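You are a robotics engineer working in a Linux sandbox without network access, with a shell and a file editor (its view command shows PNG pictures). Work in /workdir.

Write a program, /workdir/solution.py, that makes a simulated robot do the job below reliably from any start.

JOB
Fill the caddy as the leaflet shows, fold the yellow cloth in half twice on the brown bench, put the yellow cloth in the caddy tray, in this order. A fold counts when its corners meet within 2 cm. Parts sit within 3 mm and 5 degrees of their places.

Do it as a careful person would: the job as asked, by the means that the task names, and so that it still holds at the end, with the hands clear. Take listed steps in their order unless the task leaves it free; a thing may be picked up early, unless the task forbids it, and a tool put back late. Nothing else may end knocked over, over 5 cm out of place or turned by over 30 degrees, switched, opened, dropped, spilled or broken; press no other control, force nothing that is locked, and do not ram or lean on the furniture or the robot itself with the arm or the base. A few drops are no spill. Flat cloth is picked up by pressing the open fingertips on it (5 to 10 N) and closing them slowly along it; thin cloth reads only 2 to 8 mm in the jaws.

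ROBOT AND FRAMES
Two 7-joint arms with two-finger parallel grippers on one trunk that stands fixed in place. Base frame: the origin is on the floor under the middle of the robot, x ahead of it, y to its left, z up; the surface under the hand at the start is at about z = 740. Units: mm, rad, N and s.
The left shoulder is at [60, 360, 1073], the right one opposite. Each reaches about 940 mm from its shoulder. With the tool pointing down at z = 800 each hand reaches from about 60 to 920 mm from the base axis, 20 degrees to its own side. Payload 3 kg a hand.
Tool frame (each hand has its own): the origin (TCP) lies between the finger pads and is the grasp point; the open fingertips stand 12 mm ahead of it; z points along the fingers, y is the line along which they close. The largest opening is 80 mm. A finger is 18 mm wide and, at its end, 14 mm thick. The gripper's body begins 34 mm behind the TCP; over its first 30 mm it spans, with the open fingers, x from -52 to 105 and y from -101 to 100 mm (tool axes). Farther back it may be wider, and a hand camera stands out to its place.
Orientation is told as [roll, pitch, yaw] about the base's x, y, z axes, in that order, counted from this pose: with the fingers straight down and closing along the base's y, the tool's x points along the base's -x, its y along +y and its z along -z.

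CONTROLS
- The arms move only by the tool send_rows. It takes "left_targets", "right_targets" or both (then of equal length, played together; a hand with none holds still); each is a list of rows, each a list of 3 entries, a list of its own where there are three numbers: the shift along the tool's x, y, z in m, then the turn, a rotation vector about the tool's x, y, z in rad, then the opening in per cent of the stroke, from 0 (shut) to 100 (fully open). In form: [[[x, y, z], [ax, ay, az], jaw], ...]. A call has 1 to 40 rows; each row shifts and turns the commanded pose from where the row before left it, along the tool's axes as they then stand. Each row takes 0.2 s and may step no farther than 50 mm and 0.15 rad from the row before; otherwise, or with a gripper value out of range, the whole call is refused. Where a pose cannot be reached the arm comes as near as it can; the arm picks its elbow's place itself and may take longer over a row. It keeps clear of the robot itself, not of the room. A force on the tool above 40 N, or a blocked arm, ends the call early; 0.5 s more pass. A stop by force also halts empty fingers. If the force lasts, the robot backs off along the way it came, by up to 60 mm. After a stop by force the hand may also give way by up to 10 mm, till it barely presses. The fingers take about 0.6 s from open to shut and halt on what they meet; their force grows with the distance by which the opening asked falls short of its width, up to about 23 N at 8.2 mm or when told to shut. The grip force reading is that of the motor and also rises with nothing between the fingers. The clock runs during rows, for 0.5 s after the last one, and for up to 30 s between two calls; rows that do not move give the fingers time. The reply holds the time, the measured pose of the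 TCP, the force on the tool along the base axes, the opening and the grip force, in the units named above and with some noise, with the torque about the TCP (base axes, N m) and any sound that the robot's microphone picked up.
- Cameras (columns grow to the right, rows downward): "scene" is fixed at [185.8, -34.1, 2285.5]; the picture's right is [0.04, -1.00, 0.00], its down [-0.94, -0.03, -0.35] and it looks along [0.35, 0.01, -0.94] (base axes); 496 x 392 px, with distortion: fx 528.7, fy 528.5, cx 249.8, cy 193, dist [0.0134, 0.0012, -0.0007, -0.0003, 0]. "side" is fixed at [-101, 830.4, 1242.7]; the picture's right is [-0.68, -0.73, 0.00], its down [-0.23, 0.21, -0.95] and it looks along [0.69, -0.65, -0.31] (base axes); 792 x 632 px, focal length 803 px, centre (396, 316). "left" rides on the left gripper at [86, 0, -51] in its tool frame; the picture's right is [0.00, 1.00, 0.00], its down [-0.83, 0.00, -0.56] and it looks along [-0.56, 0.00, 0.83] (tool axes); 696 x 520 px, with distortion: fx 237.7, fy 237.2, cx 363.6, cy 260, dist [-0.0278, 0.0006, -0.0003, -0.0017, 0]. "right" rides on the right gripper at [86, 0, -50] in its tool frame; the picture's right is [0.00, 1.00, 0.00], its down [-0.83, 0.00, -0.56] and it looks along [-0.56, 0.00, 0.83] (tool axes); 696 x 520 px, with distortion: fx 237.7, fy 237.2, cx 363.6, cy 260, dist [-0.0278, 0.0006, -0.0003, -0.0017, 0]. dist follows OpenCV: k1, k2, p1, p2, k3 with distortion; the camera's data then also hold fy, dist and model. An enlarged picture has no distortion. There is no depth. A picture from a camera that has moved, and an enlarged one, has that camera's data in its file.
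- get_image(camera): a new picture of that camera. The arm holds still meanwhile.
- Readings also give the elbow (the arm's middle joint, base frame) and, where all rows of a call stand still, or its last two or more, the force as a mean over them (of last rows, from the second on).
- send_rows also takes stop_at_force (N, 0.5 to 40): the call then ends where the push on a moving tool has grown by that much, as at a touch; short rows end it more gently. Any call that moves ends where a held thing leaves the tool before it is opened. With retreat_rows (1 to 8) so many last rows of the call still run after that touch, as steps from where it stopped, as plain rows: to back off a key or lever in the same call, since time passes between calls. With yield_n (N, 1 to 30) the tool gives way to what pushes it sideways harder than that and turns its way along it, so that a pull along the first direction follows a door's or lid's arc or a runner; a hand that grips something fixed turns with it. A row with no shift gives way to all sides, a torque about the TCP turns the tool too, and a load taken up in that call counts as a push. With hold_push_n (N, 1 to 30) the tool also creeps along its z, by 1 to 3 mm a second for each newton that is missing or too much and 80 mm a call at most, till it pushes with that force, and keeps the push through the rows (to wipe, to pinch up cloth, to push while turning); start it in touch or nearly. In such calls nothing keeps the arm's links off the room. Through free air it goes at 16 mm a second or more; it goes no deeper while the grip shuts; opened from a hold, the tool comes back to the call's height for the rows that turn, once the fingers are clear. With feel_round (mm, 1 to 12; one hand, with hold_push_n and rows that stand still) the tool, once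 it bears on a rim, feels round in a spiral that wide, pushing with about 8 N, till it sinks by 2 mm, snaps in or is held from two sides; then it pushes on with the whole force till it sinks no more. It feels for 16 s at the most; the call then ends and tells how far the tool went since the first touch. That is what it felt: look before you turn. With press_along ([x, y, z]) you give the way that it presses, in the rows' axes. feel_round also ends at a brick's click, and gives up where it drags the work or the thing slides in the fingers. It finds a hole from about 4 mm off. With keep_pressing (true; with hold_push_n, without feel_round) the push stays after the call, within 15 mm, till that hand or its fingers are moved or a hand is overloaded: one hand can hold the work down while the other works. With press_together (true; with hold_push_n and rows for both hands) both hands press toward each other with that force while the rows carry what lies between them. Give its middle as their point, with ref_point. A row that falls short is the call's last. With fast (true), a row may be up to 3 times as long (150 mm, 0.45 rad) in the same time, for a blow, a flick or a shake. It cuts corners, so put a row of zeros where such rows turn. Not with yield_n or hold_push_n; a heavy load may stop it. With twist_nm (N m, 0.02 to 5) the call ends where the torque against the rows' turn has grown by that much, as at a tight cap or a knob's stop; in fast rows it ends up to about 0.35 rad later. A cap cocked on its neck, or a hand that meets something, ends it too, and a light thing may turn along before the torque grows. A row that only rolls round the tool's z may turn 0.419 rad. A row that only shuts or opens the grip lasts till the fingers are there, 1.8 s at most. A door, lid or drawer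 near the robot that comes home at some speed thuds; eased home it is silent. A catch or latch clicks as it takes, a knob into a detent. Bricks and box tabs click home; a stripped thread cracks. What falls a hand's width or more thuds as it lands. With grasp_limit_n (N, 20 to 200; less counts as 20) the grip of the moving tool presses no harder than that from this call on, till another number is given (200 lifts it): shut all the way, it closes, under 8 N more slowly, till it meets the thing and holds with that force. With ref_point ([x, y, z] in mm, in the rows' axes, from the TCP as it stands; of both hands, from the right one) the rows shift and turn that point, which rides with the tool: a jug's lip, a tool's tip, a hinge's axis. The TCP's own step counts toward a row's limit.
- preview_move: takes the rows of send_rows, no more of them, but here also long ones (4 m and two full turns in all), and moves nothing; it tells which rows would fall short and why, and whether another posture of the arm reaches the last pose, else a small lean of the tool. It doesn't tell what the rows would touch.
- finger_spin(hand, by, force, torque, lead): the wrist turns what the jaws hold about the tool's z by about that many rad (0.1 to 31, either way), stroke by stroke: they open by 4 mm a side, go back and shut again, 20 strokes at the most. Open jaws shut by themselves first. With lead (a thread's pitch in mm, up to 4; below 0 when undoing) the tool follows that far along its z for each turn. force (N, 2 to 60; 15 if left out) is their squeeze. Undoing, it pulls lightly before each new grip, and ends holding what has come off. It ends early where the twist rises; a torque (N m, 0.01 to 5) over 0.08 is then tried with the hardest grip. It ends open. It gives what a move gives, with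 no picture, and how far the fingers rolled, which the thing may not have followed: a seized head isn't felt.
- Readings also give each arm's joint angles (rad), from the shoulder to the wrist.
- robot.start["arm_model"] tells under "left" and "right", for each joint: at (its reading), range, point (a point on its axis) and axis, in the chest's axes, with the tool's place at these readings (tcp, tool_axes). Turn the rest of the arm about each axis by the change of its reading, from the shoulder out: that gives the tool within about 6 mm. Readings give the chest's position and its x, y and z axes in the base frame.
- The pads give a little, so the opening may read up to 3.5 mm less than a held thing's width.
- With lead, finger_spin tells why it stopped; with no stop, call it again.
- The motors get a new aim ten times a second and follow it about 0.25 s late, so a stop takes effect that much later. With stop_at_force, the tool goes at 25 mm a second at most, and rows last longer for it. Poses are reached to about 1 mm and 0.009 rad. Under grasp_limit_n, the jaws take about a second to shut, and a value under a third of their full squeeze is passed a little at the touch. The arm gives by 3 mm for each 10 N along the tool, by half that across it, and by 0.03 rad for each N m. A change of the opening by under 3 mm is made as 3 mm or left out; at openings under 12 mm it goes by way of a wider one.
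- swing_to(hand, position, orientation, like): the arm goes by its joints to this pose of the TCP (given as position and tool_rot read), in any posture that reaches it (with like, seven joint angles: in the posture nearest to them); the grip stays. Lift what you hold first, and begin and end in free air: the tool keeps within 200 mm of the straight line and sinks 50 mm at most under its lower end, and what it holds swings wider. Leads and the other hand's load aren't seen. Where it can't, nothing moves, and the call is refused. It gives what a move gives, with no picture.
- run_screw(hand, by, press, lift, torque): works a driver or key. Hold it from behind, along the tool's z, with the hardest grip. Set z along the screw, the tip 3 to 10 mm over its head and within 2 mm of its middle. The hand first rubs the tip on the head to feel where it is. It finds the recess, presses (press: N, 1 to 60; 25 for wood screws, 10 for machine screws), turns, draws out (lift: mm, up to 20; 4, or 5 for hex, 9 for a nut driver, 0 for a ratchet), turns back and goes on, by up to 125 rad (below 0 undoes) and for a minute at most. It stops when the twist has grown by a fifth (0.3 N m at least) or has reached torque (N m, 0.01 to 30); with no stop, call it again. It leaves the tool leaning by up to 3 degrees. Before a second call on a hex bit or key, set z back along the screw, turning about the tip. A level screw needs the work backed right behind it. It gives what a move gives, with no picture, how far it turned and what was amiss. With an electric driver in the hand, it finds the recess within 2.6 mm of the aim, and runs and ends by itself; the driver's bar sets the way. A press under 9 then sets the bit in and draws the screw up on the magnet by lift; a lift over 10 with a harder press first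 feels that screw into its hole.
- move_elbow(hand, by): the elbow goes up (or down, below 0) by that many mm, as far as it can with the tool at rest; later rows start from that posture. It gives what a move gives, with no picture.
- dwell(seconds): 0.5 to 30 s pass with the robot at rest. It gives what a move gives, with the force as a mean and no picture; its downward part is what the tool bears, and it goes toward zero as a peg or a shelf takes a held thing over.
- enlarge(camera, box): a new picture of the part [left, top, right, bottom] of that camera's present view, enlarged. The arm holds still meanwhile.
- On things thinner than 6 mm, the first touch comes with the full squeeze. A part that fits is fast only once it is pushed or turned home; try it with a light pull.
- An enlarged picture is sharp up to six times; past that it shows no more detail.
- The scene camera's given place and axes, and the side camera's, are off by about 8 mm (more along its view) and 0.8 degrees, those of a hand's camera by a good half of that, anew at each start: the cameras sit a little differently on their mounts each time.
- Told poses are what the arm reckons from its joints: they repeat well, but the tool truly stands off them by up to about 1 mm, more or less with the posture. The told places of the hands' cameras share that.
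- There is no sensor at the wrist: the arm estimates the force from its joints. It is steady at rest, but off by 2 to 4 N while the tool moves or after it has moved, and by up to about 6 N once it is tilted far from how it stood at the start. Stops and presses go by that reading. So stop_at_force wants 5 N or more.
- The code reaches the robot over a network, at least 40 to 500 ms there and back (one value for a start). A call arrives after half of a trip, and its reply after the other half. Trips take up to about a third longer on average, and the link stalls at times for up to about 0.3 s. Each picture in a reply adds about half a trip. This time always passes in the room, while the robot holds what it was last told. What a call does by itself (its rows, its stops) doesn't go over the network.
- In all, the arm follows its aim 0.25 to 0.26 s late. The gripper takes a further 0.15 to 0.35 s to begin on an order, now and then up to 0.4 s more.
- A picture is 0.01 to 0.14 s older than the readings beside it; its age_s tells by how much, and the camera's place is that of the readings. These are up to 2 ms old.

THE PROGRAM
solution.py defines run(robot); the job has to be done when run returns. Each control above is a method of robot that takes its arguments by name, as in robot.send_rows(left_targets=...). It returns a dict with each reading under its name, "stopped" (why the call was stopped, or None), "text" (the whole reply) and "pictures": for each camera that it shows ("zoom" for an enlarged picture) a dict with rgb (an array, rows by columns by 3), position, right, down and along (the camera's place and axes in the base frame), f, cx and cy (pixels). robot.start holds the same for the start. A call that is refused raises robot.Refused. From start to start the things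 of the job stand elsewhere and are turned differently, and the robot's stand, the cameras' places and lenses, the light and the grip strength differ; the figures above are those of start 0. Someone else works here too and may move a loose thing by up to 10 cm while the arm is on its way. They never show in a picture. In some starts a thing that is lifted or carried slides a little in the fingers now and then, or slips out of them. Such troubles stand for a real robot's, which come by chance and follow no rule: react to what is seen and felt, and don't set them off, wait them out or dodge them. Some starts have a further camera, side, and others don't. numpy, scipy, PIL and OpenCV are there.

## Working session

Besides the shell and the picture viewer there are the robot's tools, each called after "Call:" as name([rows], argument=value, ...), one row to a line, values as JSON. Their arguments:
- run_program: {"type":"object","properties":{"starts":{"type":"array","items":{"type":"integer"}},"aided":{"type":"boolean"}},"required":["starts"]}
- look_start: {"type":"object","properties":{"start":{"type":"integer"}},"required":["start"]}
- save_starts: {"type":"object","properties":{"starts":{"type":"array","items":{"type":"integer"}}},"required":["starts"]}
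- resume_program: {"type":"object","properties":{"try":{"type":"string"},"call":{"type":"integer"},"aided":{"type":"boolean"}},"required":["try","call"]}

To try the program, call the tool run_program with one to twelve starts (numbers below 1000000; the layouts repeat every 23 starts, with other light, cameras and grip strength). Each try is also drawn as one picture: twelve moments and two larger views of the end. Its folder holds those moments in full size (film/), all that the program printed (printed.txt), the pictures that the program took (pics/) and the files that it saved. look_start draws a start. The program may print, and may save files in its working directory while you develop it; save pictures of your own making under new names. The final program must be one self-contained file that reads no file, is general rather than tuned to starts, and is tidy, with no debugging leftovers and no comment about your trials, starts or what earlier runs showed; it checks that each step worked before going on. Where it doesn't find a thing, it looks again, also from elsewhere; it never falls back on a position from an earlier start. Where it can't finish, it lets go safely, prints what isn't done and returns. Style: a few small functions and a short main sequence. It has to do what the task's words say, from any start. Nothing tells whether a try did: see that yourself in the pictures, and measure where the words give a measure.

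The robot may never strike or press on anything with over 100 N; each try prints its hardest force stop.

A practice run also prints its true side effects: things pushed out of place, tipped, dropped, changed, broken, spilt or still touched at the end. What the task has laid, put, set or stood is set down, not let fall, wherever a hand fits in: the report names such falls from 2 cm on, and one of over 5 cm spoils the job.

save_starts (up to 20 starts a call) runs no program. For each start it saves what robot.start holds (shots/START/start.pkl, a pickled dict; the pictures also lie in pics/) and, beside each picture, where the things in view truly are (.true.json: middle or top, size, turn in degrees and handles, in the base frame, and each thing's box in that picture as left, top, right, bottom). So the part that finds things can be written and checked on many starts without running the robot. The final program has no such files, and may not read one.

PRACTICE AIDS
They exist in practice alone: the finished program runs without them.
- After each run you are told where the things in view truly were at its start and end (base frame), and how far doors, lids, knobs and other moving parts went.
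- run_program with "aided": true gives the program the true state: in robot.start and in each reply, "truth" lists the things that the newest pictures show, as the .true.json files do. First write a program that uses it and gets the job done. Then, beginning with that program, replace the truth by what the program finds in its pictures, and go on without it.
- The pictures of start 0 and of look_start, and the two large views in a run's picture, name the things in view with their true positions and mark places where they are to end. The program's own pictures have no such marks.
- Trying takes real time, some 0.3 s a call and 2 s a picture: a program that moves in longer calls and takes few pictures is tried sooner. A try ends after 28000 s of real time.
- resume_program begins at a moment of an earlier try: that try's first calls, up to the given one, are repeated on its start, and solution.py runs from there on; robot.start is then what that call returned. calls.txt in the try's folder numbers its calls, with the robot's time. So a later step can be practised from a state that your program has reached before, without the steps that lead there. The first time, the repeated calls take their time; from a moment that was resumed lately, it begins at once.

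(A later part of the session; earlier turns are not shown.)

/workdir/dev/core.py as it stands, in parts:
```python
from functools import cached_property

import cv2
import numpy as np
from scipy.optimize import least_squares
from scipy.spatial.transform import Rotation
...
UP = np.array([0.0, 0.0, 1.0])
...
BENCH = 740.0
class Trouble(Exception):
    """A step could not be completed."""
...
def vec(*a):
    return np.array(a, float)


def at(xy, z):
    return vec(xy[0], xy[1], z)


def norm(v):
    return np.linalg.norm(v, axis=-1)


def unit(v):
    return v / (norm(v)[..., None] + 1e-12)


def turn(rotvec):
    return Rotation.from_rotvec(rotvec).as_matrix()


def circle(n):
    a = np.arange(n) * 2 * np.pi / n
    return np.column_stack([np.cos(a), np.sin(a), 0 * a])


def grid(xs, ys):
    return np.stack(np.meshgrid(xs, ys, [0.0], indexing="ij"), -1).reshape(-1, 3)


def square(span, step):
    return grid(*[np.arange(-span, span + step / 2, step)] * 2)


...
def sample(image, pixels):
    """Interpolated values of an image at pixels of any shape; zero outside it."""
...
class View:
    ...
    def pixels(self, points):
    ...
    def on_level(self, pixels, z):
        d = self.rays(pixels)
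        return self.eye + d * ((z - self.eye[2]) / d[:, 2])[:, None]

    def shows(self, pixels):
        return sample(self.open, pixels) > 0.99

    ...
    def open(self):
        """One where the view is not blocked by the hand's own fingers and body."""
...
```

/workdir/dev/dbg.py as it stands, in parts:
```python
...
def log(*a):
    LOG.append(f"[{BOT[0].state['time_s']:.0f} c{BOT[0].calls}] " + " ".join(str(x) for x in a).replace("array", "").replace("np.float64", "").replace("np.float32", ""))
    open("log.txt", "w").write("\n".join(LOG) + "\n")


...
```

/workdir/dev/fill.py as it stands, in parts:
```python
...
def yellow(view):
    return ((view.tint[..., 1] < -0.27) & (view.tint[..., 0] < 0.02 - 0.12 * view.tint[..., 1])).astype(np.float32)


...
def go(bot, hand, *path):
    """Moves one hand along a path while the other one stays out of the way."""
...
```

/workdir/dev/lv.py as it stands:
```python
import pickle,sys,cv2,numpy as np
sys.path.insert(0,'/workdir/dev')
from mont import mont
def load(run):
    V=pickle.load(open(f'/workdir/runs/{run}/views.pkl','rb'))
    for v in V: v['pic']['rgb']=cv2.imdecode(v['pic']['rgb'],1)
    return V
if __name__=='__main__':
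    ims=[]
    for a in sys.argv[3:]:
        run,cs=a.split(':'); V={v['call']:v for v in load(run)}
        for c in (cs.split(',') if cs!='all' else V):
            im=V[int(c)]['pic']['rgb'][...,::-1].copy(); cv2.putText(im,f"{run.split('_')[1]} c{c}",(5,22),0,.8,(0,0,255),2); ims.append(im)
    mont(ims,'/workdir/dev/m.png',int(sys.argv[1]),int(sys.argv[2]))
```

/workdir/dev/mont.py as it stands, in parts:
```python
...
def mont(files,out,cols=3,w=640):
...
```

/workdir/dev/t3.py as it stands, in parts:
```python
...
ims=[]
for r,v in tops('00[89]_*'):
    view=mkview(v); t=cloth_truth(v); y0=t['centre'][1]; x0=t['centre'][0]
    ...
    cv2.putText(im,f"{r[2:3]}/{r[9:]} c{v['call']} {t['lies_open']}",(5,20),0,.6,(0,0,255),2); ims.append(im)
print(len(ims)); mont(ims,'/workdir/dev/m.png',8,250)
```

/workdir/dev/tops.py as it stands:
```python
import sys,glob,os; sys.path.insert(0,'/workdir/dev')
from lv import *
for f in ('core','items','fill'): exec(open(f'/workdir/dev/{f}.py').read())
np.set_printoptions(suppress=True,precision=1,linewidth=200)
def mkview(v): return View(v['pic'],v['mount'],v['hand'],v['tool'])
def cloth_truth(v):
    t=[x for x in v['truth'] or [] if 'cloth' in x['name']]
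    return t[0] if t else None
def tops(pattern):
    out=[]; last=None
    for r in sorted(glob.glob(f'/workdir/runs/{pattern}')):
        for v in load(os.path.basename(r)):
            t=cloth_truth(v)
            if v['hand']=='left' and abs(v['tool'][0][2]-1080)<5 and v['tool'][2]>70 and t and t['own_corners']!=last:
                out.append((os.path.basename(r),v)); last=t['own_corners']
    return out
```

```bash
cd /workdir && cat > dev/cloth.py <<'E'


# ---------------------------------------------------------------- seeing the cloth

SIZE = 306.0
PINCH = 52.0
FRONT = 523.0


def ahead(heading):
    return turn(heading * UP)[:, 0]


def heading_of(left, right):
    """The direction that is forward for two hands at these points."""
    return np.arctan2(right[0] - left[0], left[1] - right[1])


class Outline:
    """The cloth's outline on the bench, from one view: its rim in steps of 2 mm, and how deep points lie inside it."""

    def __init__(self, view, near, level=BENCH + 2, reach=400):
        self.origin = at(near, level) - vec(reach, reach, 0)
        ground = self.origin + grid(np.arange(2 * reach), np.arange(2 * reach))
        mask = (sample(yellow(view), view.pixels(ground)) > 0.5).astype(np.uint8).reshape(2 * reach, -1)
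        contours = cv2.findContours(cv2.morphologyEx(mask, cv2.MORPH_OPEN, np.ones((2, 2))), cv2.RETR_EXTERNAL, cv2.CHAIN_APPROX_NONE)[0]
        contour = max(contours, key=cv2.contourArea, default=np.zeros((1, 1, 2), np.int32))
        self.area = cv2.contourArea(contour)
        if self.area < 5000:
            raise Trouble("the cloth was not seen")
        mask = cv2.drawContours(0 * mask, [contour], 0, 1, -1)
        self.inside = cv2.distanceTransform(mask, cv2.DIST_L2, 5)
        self.points = ground[mask.ravel() > 0][::37]
        self.middle = self.points.mean(0)
        rim = gaussian_filter1d(contour[:, 0, ::-1].astype(float), 1.5, axis=0, mode="wrap")
        run = np.r_[0, np.cumsum(norm(np.diff(rim, axis=0)))]
        steps = np.arange(0, run[-1], 2)
        self.rim = self.origin + np.column_stack([np.interp(steps, run, rim[:, 0]), np.interp(steps, run, rim[:, 1]), 0 * steps])
        self.whole = view.shows(view.pixels(self.rim + 6 * unit(self.rim - self.middle))).all()

    def depth(self, points):
        return sample(self.inside, (points - self.origin)[..., 1::-1])

    def angles(self, chord):
        """The inner angle (degrees) at each point of the rim, between chords of this length."""
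        a, b = (unit(np.roll(self.rim, k * chord // 2, 0) - self.rim) for k in (-1, 1))
        return np.degrees(np.arccos(np.clip((a * b).sum(1), -1, 1))) + 180 * (self.depth(self.rim + 5 * unit(a + b)) < 1)

    def tips(self):
        """The places where the rim turns sharply outward, each with its likeness to a free corner."""
        near, far = self.angles(20), self.angles(44)
        sharp = np.flatnonzero((near < 148) & (near == minimum_filter1d(near, 25, mode="wrap")))
        return [(self.rim[i], np.exp(-((near[i] - 94) / 22) ** 2 - ((far[i] - 92) / 22) ** 2)) for i in sharp]

    def corners(self, heading):
        """Near left, near right, far right and far left corner, as seen along the heading."""
        return vec(*[self.rim[(self.rim @ ahead(heading + k * np.pi / 4)).argmax()] for k in (3, -3, -1, 1)])

    def oblong(self, heading, widths, lengths):
        """Whether it is four-sided, with its sides across and along the heading within these ranges."""
        c = self.corners(heading)
        sides = norm(c - np.roll(c, -1, 0))
        fill = self.area / (norm(np.cross(c[0] - c[2], c[1] - c[3])) / 2)
        log("oblong", sides, round(fill, 3))
        return all(a < side < b for side, (a, b) in zip(sides, [widths, lengths] * 2)) and 0.95 < fill < 1.1

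    def spot_near(self, point, closing, inset=7.0):
        """The place nearest to the point at which both open fingertips stand on the cloth; None if there is none."""
        spots = point + square(90, 1.5)
        pads = spots[:, None] + (PINCH / 2 + 7) * vec(-1, 0, 1)[:, None] * closing
        spots = spots[(self.depth(pads) > inset).all(1) & (pads[..., 0] > FRONT + 6).all(1)]
        return spots[norm(spots - point).argmin()] if len(spots) else None


def opening_grips(cloth, held):
    """Pairs of places (left, right) by which to open the cloth out, the most promising first.

    The best are the ends of a long straight edge between free corners; held is where the hands last let go."""
    extent = norm(cloth.rim[::3, None] - cloth.rim[::3]).max()
    pairs = []
    for (a, a_free), (b, b_free) in permutations(cloth.tips(), 2):
        heading, length = heading_of(a, b), norm(a - b)
        if abs(heading) > 1.75 or not 130 < length < SIZE + 30:
            continue
        beside = (cloth.points - a) @ ahead(heading)
        outside = min((beside > 0).mean(), (beside < 0).mean())
        spots = [cloth.spot_near(p, ahead(heading)) for p in (a, b)]
        if outside > 0.3 or any(s is None for s in spots) or norm(spots[0] - spots[1]) < 125:
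            continue
        again = sum(min((norm(p[:2] - h[:2]) for h in held), default=100) < 75 for p in (a, b))
        merit = (norm(spots[0] - spots[1]) + 0.5 * norm(vec(a, b) - cloth.middle).sum()) / SIZE + 0.25 * (a_free + b_free) - 2 * outside
        merit -= 0.15 * again ** 2 + (length > 0.87 * extent) + 0.05 * abs(heading)
        pairs.append((merit, *spots))
    return sorted(pairs, key=lambda p: -p[0])
E
python - <<'E'
import re
s=open('/workdir/dev/core.py').read()
s=s.replace("from functools import cached_property\n","from functools import cached_property\nfrom itertools import permutations\n").replace("from scipy.optimize","from scipy.ndimage import gaussian_filter1d, minimum_filter1d\nfrom scipy.optimize")
open('/workdir/dev/core.py','w').write(s)
s=open('/workdir/dev/tops.py').read()
s=s.replace("('core','items','fill')","('core','items','fill','cloth')").replace("def mkview","log=lambda *a:None\ndef mkview")
open('/workdir/dev/tops.py','w').write(s)
E
cat > dev/t4.py <<'E'
from tops import *
import time
def draw(view,t,title,pairs=(),o=None,marks=()):
    x0,y0=(o.middle if o else t['centre'])[:2]
    g=grid(np.arange(x0+210,x0-210,-1.),np.arange(y0+210,y0-210,-1.)).reshape(420,420,3)+741*UP
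    im=sample(view.rgb,view.pixels(g))[...,::-1].copy()
    P=lambda q:(int(y0+210-q[1]),int(x0+210-q[0]))
    if t:
        for k,c in enumerate(t['own_corners']):
            cv2.circle(im,P(view.on_level(view.pixels(np.array([c])),741)[0]),7,(0,0,255) if c[2]<746 else (255,0,0),2)
    if o:
        for p,f in o.tips(): cv2.circle(im,P(p),2+int(3*f),(0,0,0),-1)
    for k,p in enumerate(pairs): cv2.line(im,P(p[-2]),P(p[-1]),(0,120,0) if k==0 else (255,255,255),3 if k==0 else 1)
    for m in marks: cv2.circle(im,P(m),6,(0,120,0),-1)
    cv2.putText(im,title,(5,24),0,.85,(0,0,255),2)
    return im
if __name__=='__main__':
    ims=[]
    for r,v in tops('00[89]_*')[:48]:
        view=mkview(v); t=cloth_truth(v); t0=time.time()
        o=Outline(view,vec(*t['centre'])); pairs=opening_grips(o,[])
        ims.append(draw(view,t,f"{r[9:]} c{v['call']} {o.area/SIZE**2:.2f} {pairs[0][0] if pairs else 0:.2f}",pairs[:2],o))
    print(time.time()-t0); mont(ims,'/workdir/dev/m.png',8,240)
E
cd dev && python t4.py
```

```text
Traceback (most recent call last):
  File "/workdir/dev/t4.py", line 22, in <module>
    ims.append(draw(view,t,f"{r[9:]} c{v['call']} {o.area/SIZE**2:.2f} {pairs[0][0] if pairs else 0:.2f}",pairs[:2],o))
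               ~~~~^^^^^^^^^^^^^^^^^^^^^^^^^^^^^^^^^^^^^^^^^^^^^^^^^^^^^^^^^^^^^^^^^^^^^^^^^^^^^^^^^^^^^^^^^^^^^^^^^^^
  File "/workdir/dev/t4.py", line 5, in draw
    g=grid(np.arange(x0+210,x0-210,-1.),np.arange(y0+210,y0-210,-1.)).reshape(420,420,3)+741*UP
      ~~~~~~~~~~~~~~~~~~~~~~~~~~~~~~~~~~~~~~~~~~~~~~~~~~~~~~~~~~~~~~~~~~~~~~~^^^^^^^^^^^
ValueError: cannot reshape array of size 530460 into shape (420,420,3)
```

View /workdir/dev/m.png

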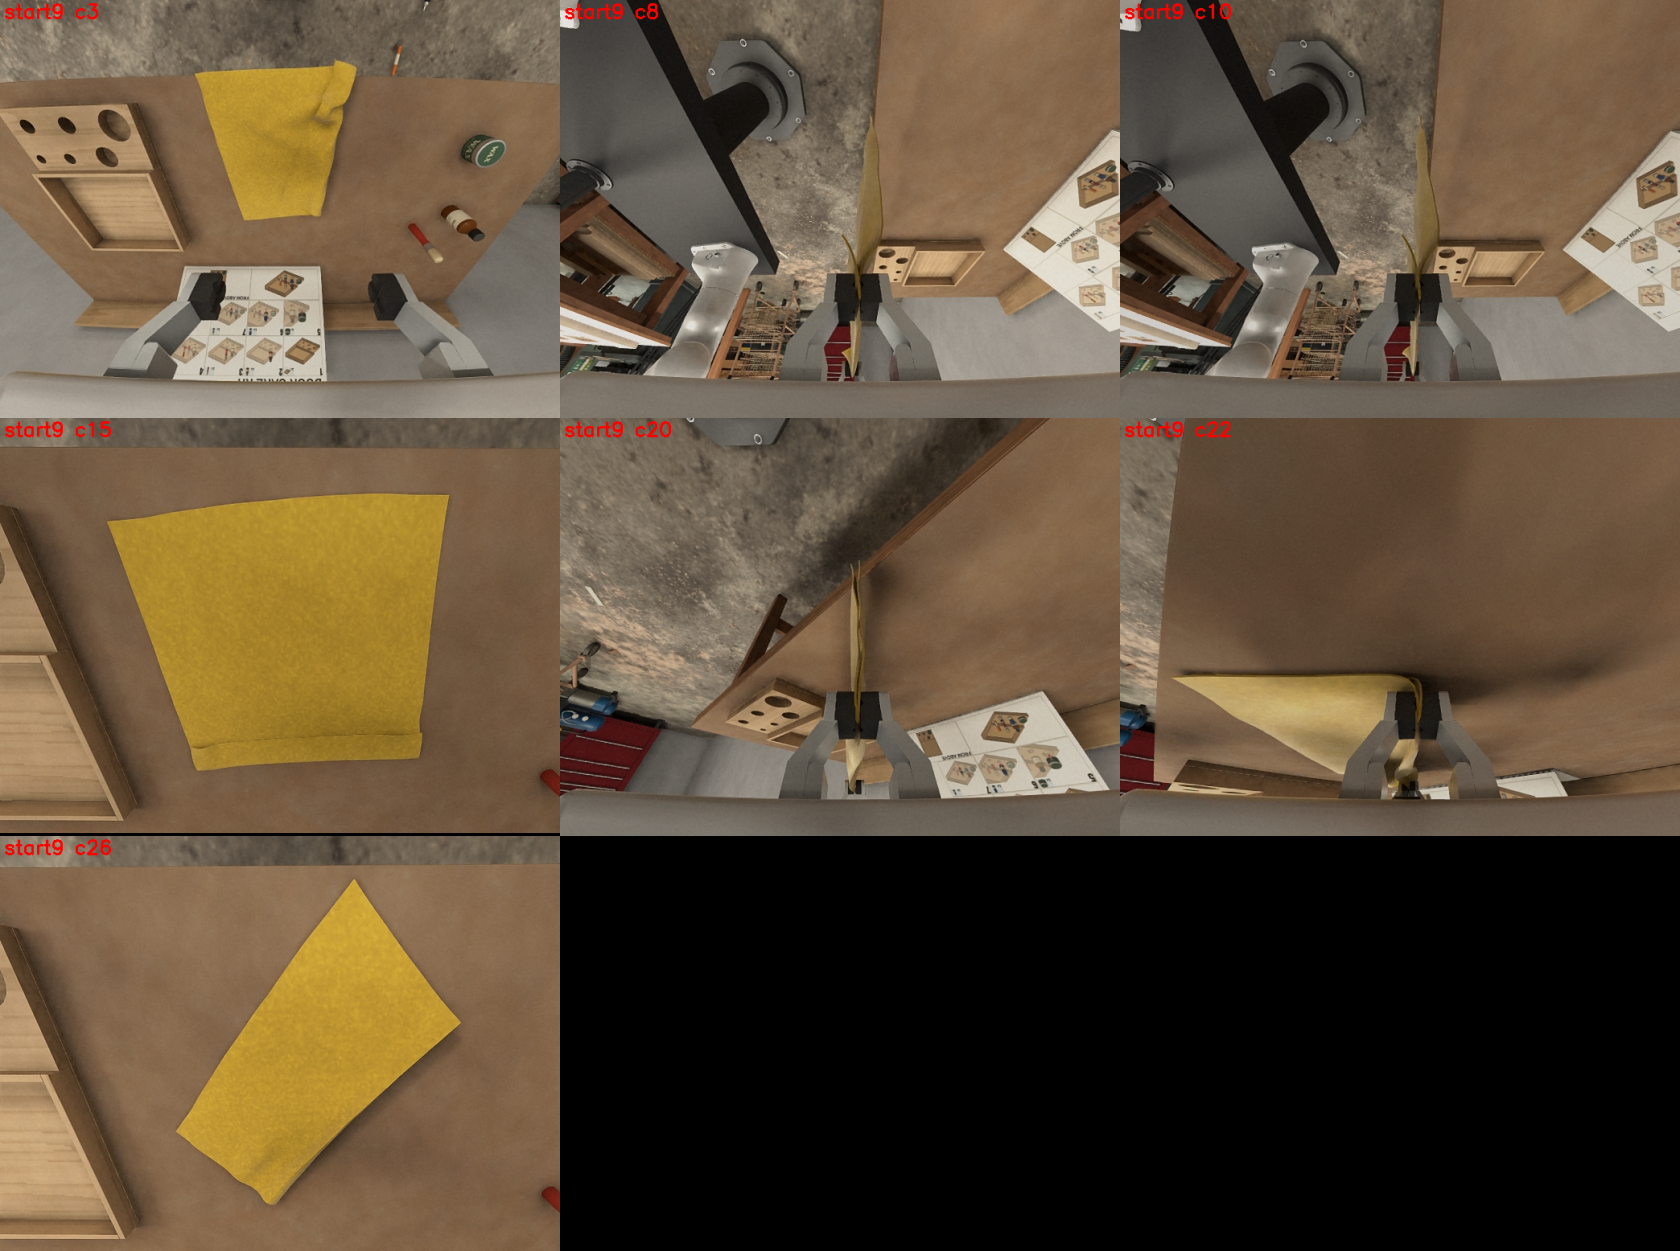

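```bash
cd /workdir/dev && sed -i "s/x0,y0=(o.middle if o else t\['centre'\])\[:2\]/x0,y0=np.round((o.middle if o else t['centre'])[:2])/" t4.py && python t4.py
```

```text
0.13074564933776855
```

View /workdir/dev/m.png

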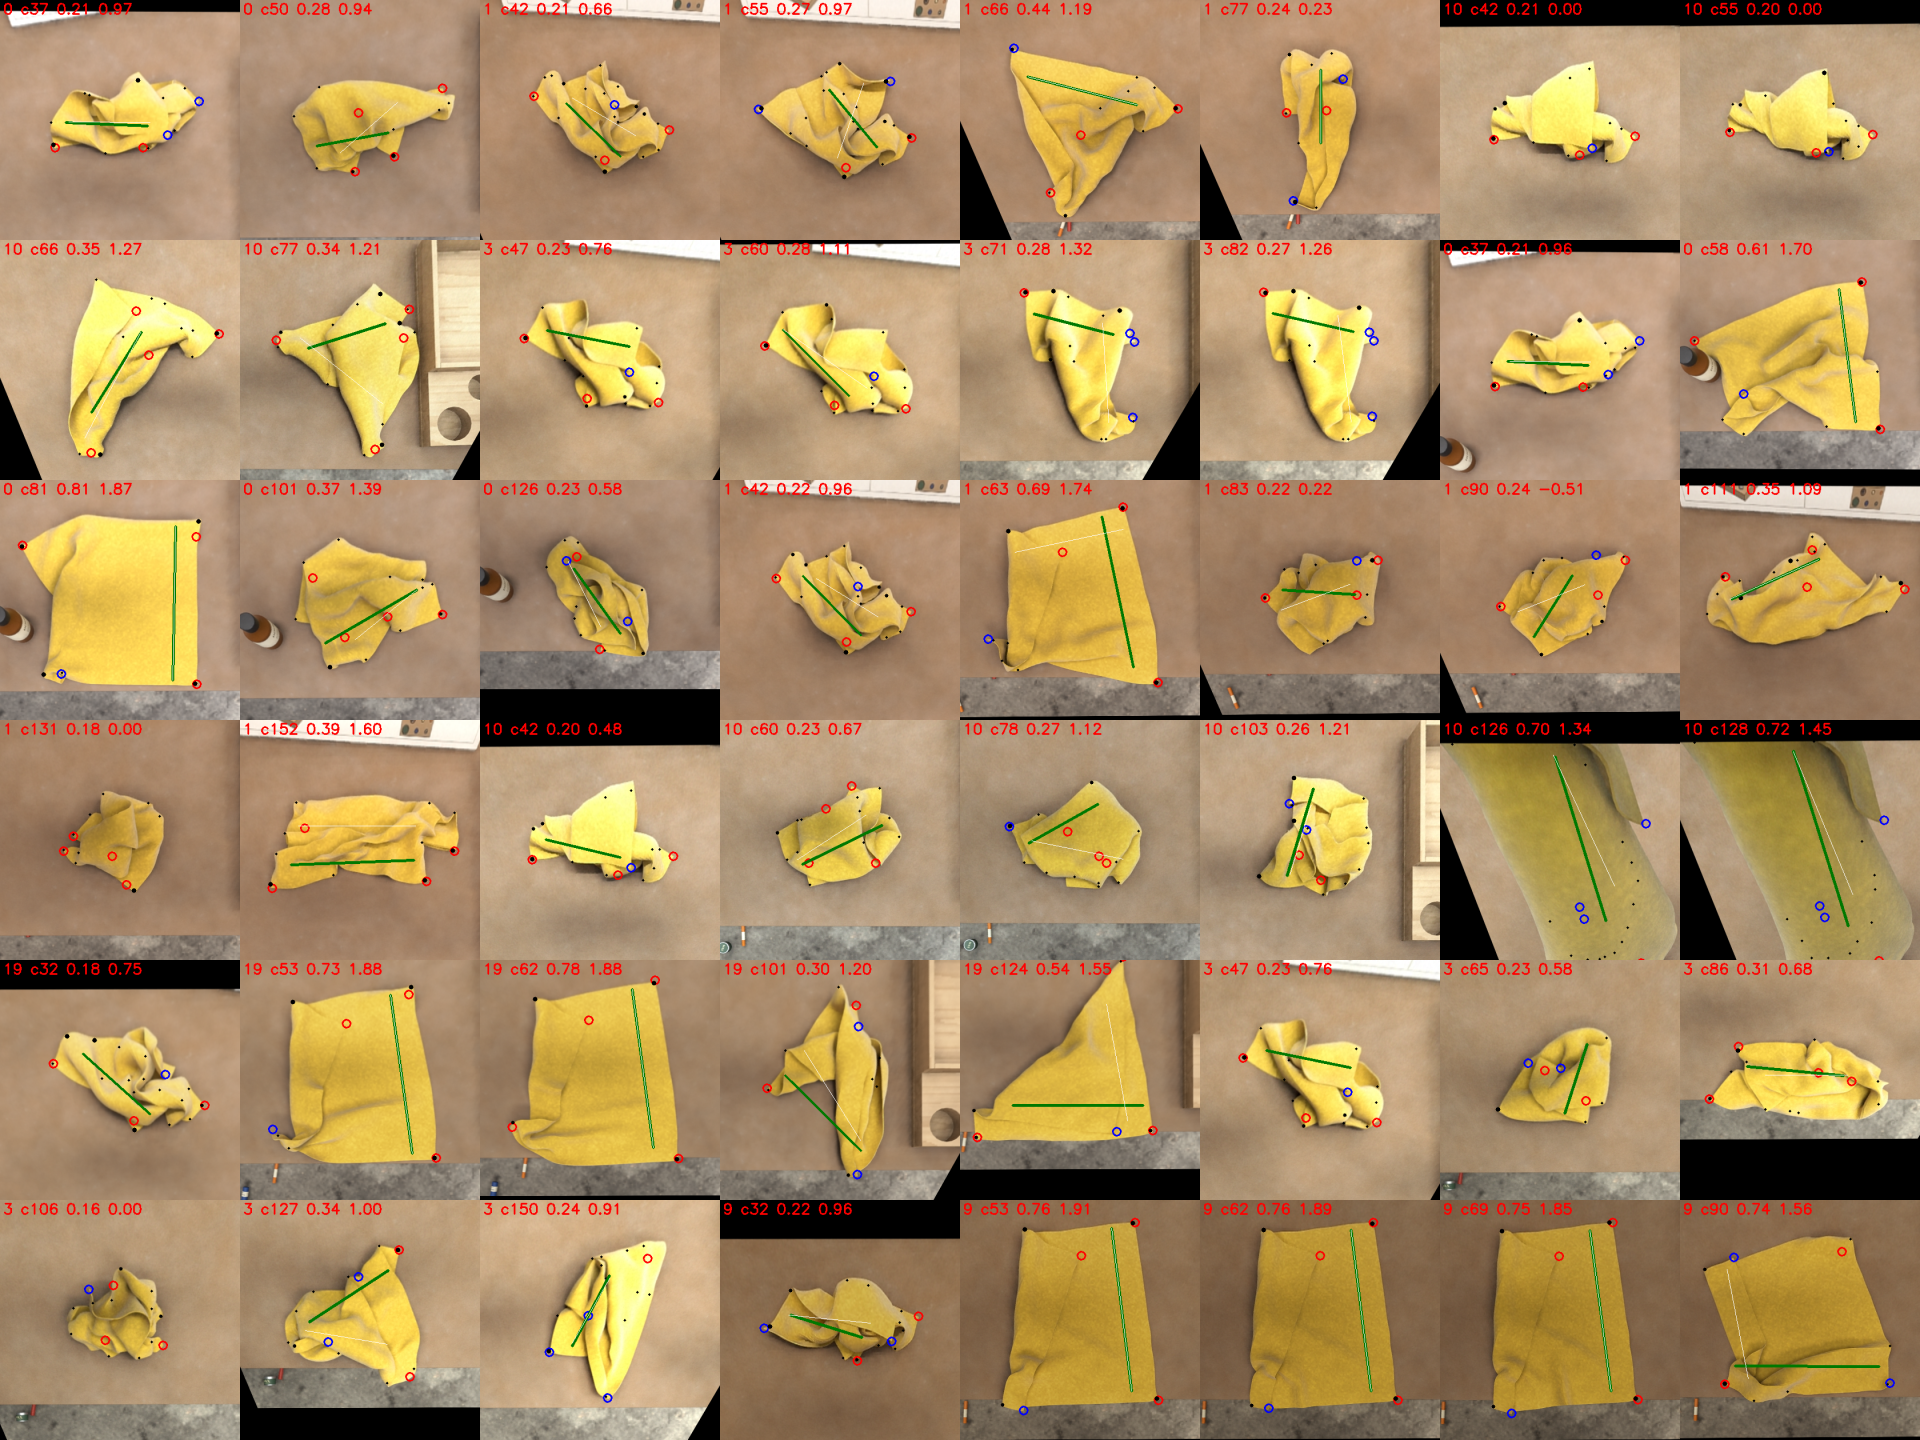

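```bash
cd /workdir/dev && cat > t5.py <<'E'
from tops import *
T={(r[9:],v['call']):v for r,v in tops('00[89]_*')}
import matplotlib
E
python -c "import matplotlib" 2>&1 | tail -1; cat > t5.py <<'E'
from tops import *
T={(r[9:],v['call']):v for r,v in tops('00[89]_*')}
ims=[];ims2=[];ims3=[]
for k in [('1',66),('10',77),('3',150),('19',32),('9',32),('10',103)]:
    view=mkview(T[k]); t=view.tint
    ims.append(view.rgb[...,::-1].copy())
    f=-t[...,1]-1.5*t[...,0]
    ims2.append(cv2.applyColorMap(np.clip(f/0.5*255,0,255).astype(np.uint8),cv2.COLORMAP_TURBO))
    H=np.histogram2d(t[...,0].ravel(),t[...,1].ravel(),bins=(260,348),range=((-.3,.22),(-1.3,.44)))[0]
    h=cv2.applyColorMap(np.clip(np.log1p(H)*60,0,255).astype(np.uint8),cv2.COLORMAP_BONE)
    for x in (-1,-.5,-.25,0): cv2.line(h,(int((x+1.3)*200),0),(int((x+1.3)*200),260),(0,0,160),1)
    for y in (-.2,-.1,0,.1): cv2.line(h,(0,int((y+.3)*500)),(348,int((y+.3)*500)),(0,0,160),1)
    ims3.append(h)
mont(ims+ims2+ims3,'m.png',6,320)
E
python t5.py
```

```text
ModuleNotFoundError: No module named 'matplotlib'
```

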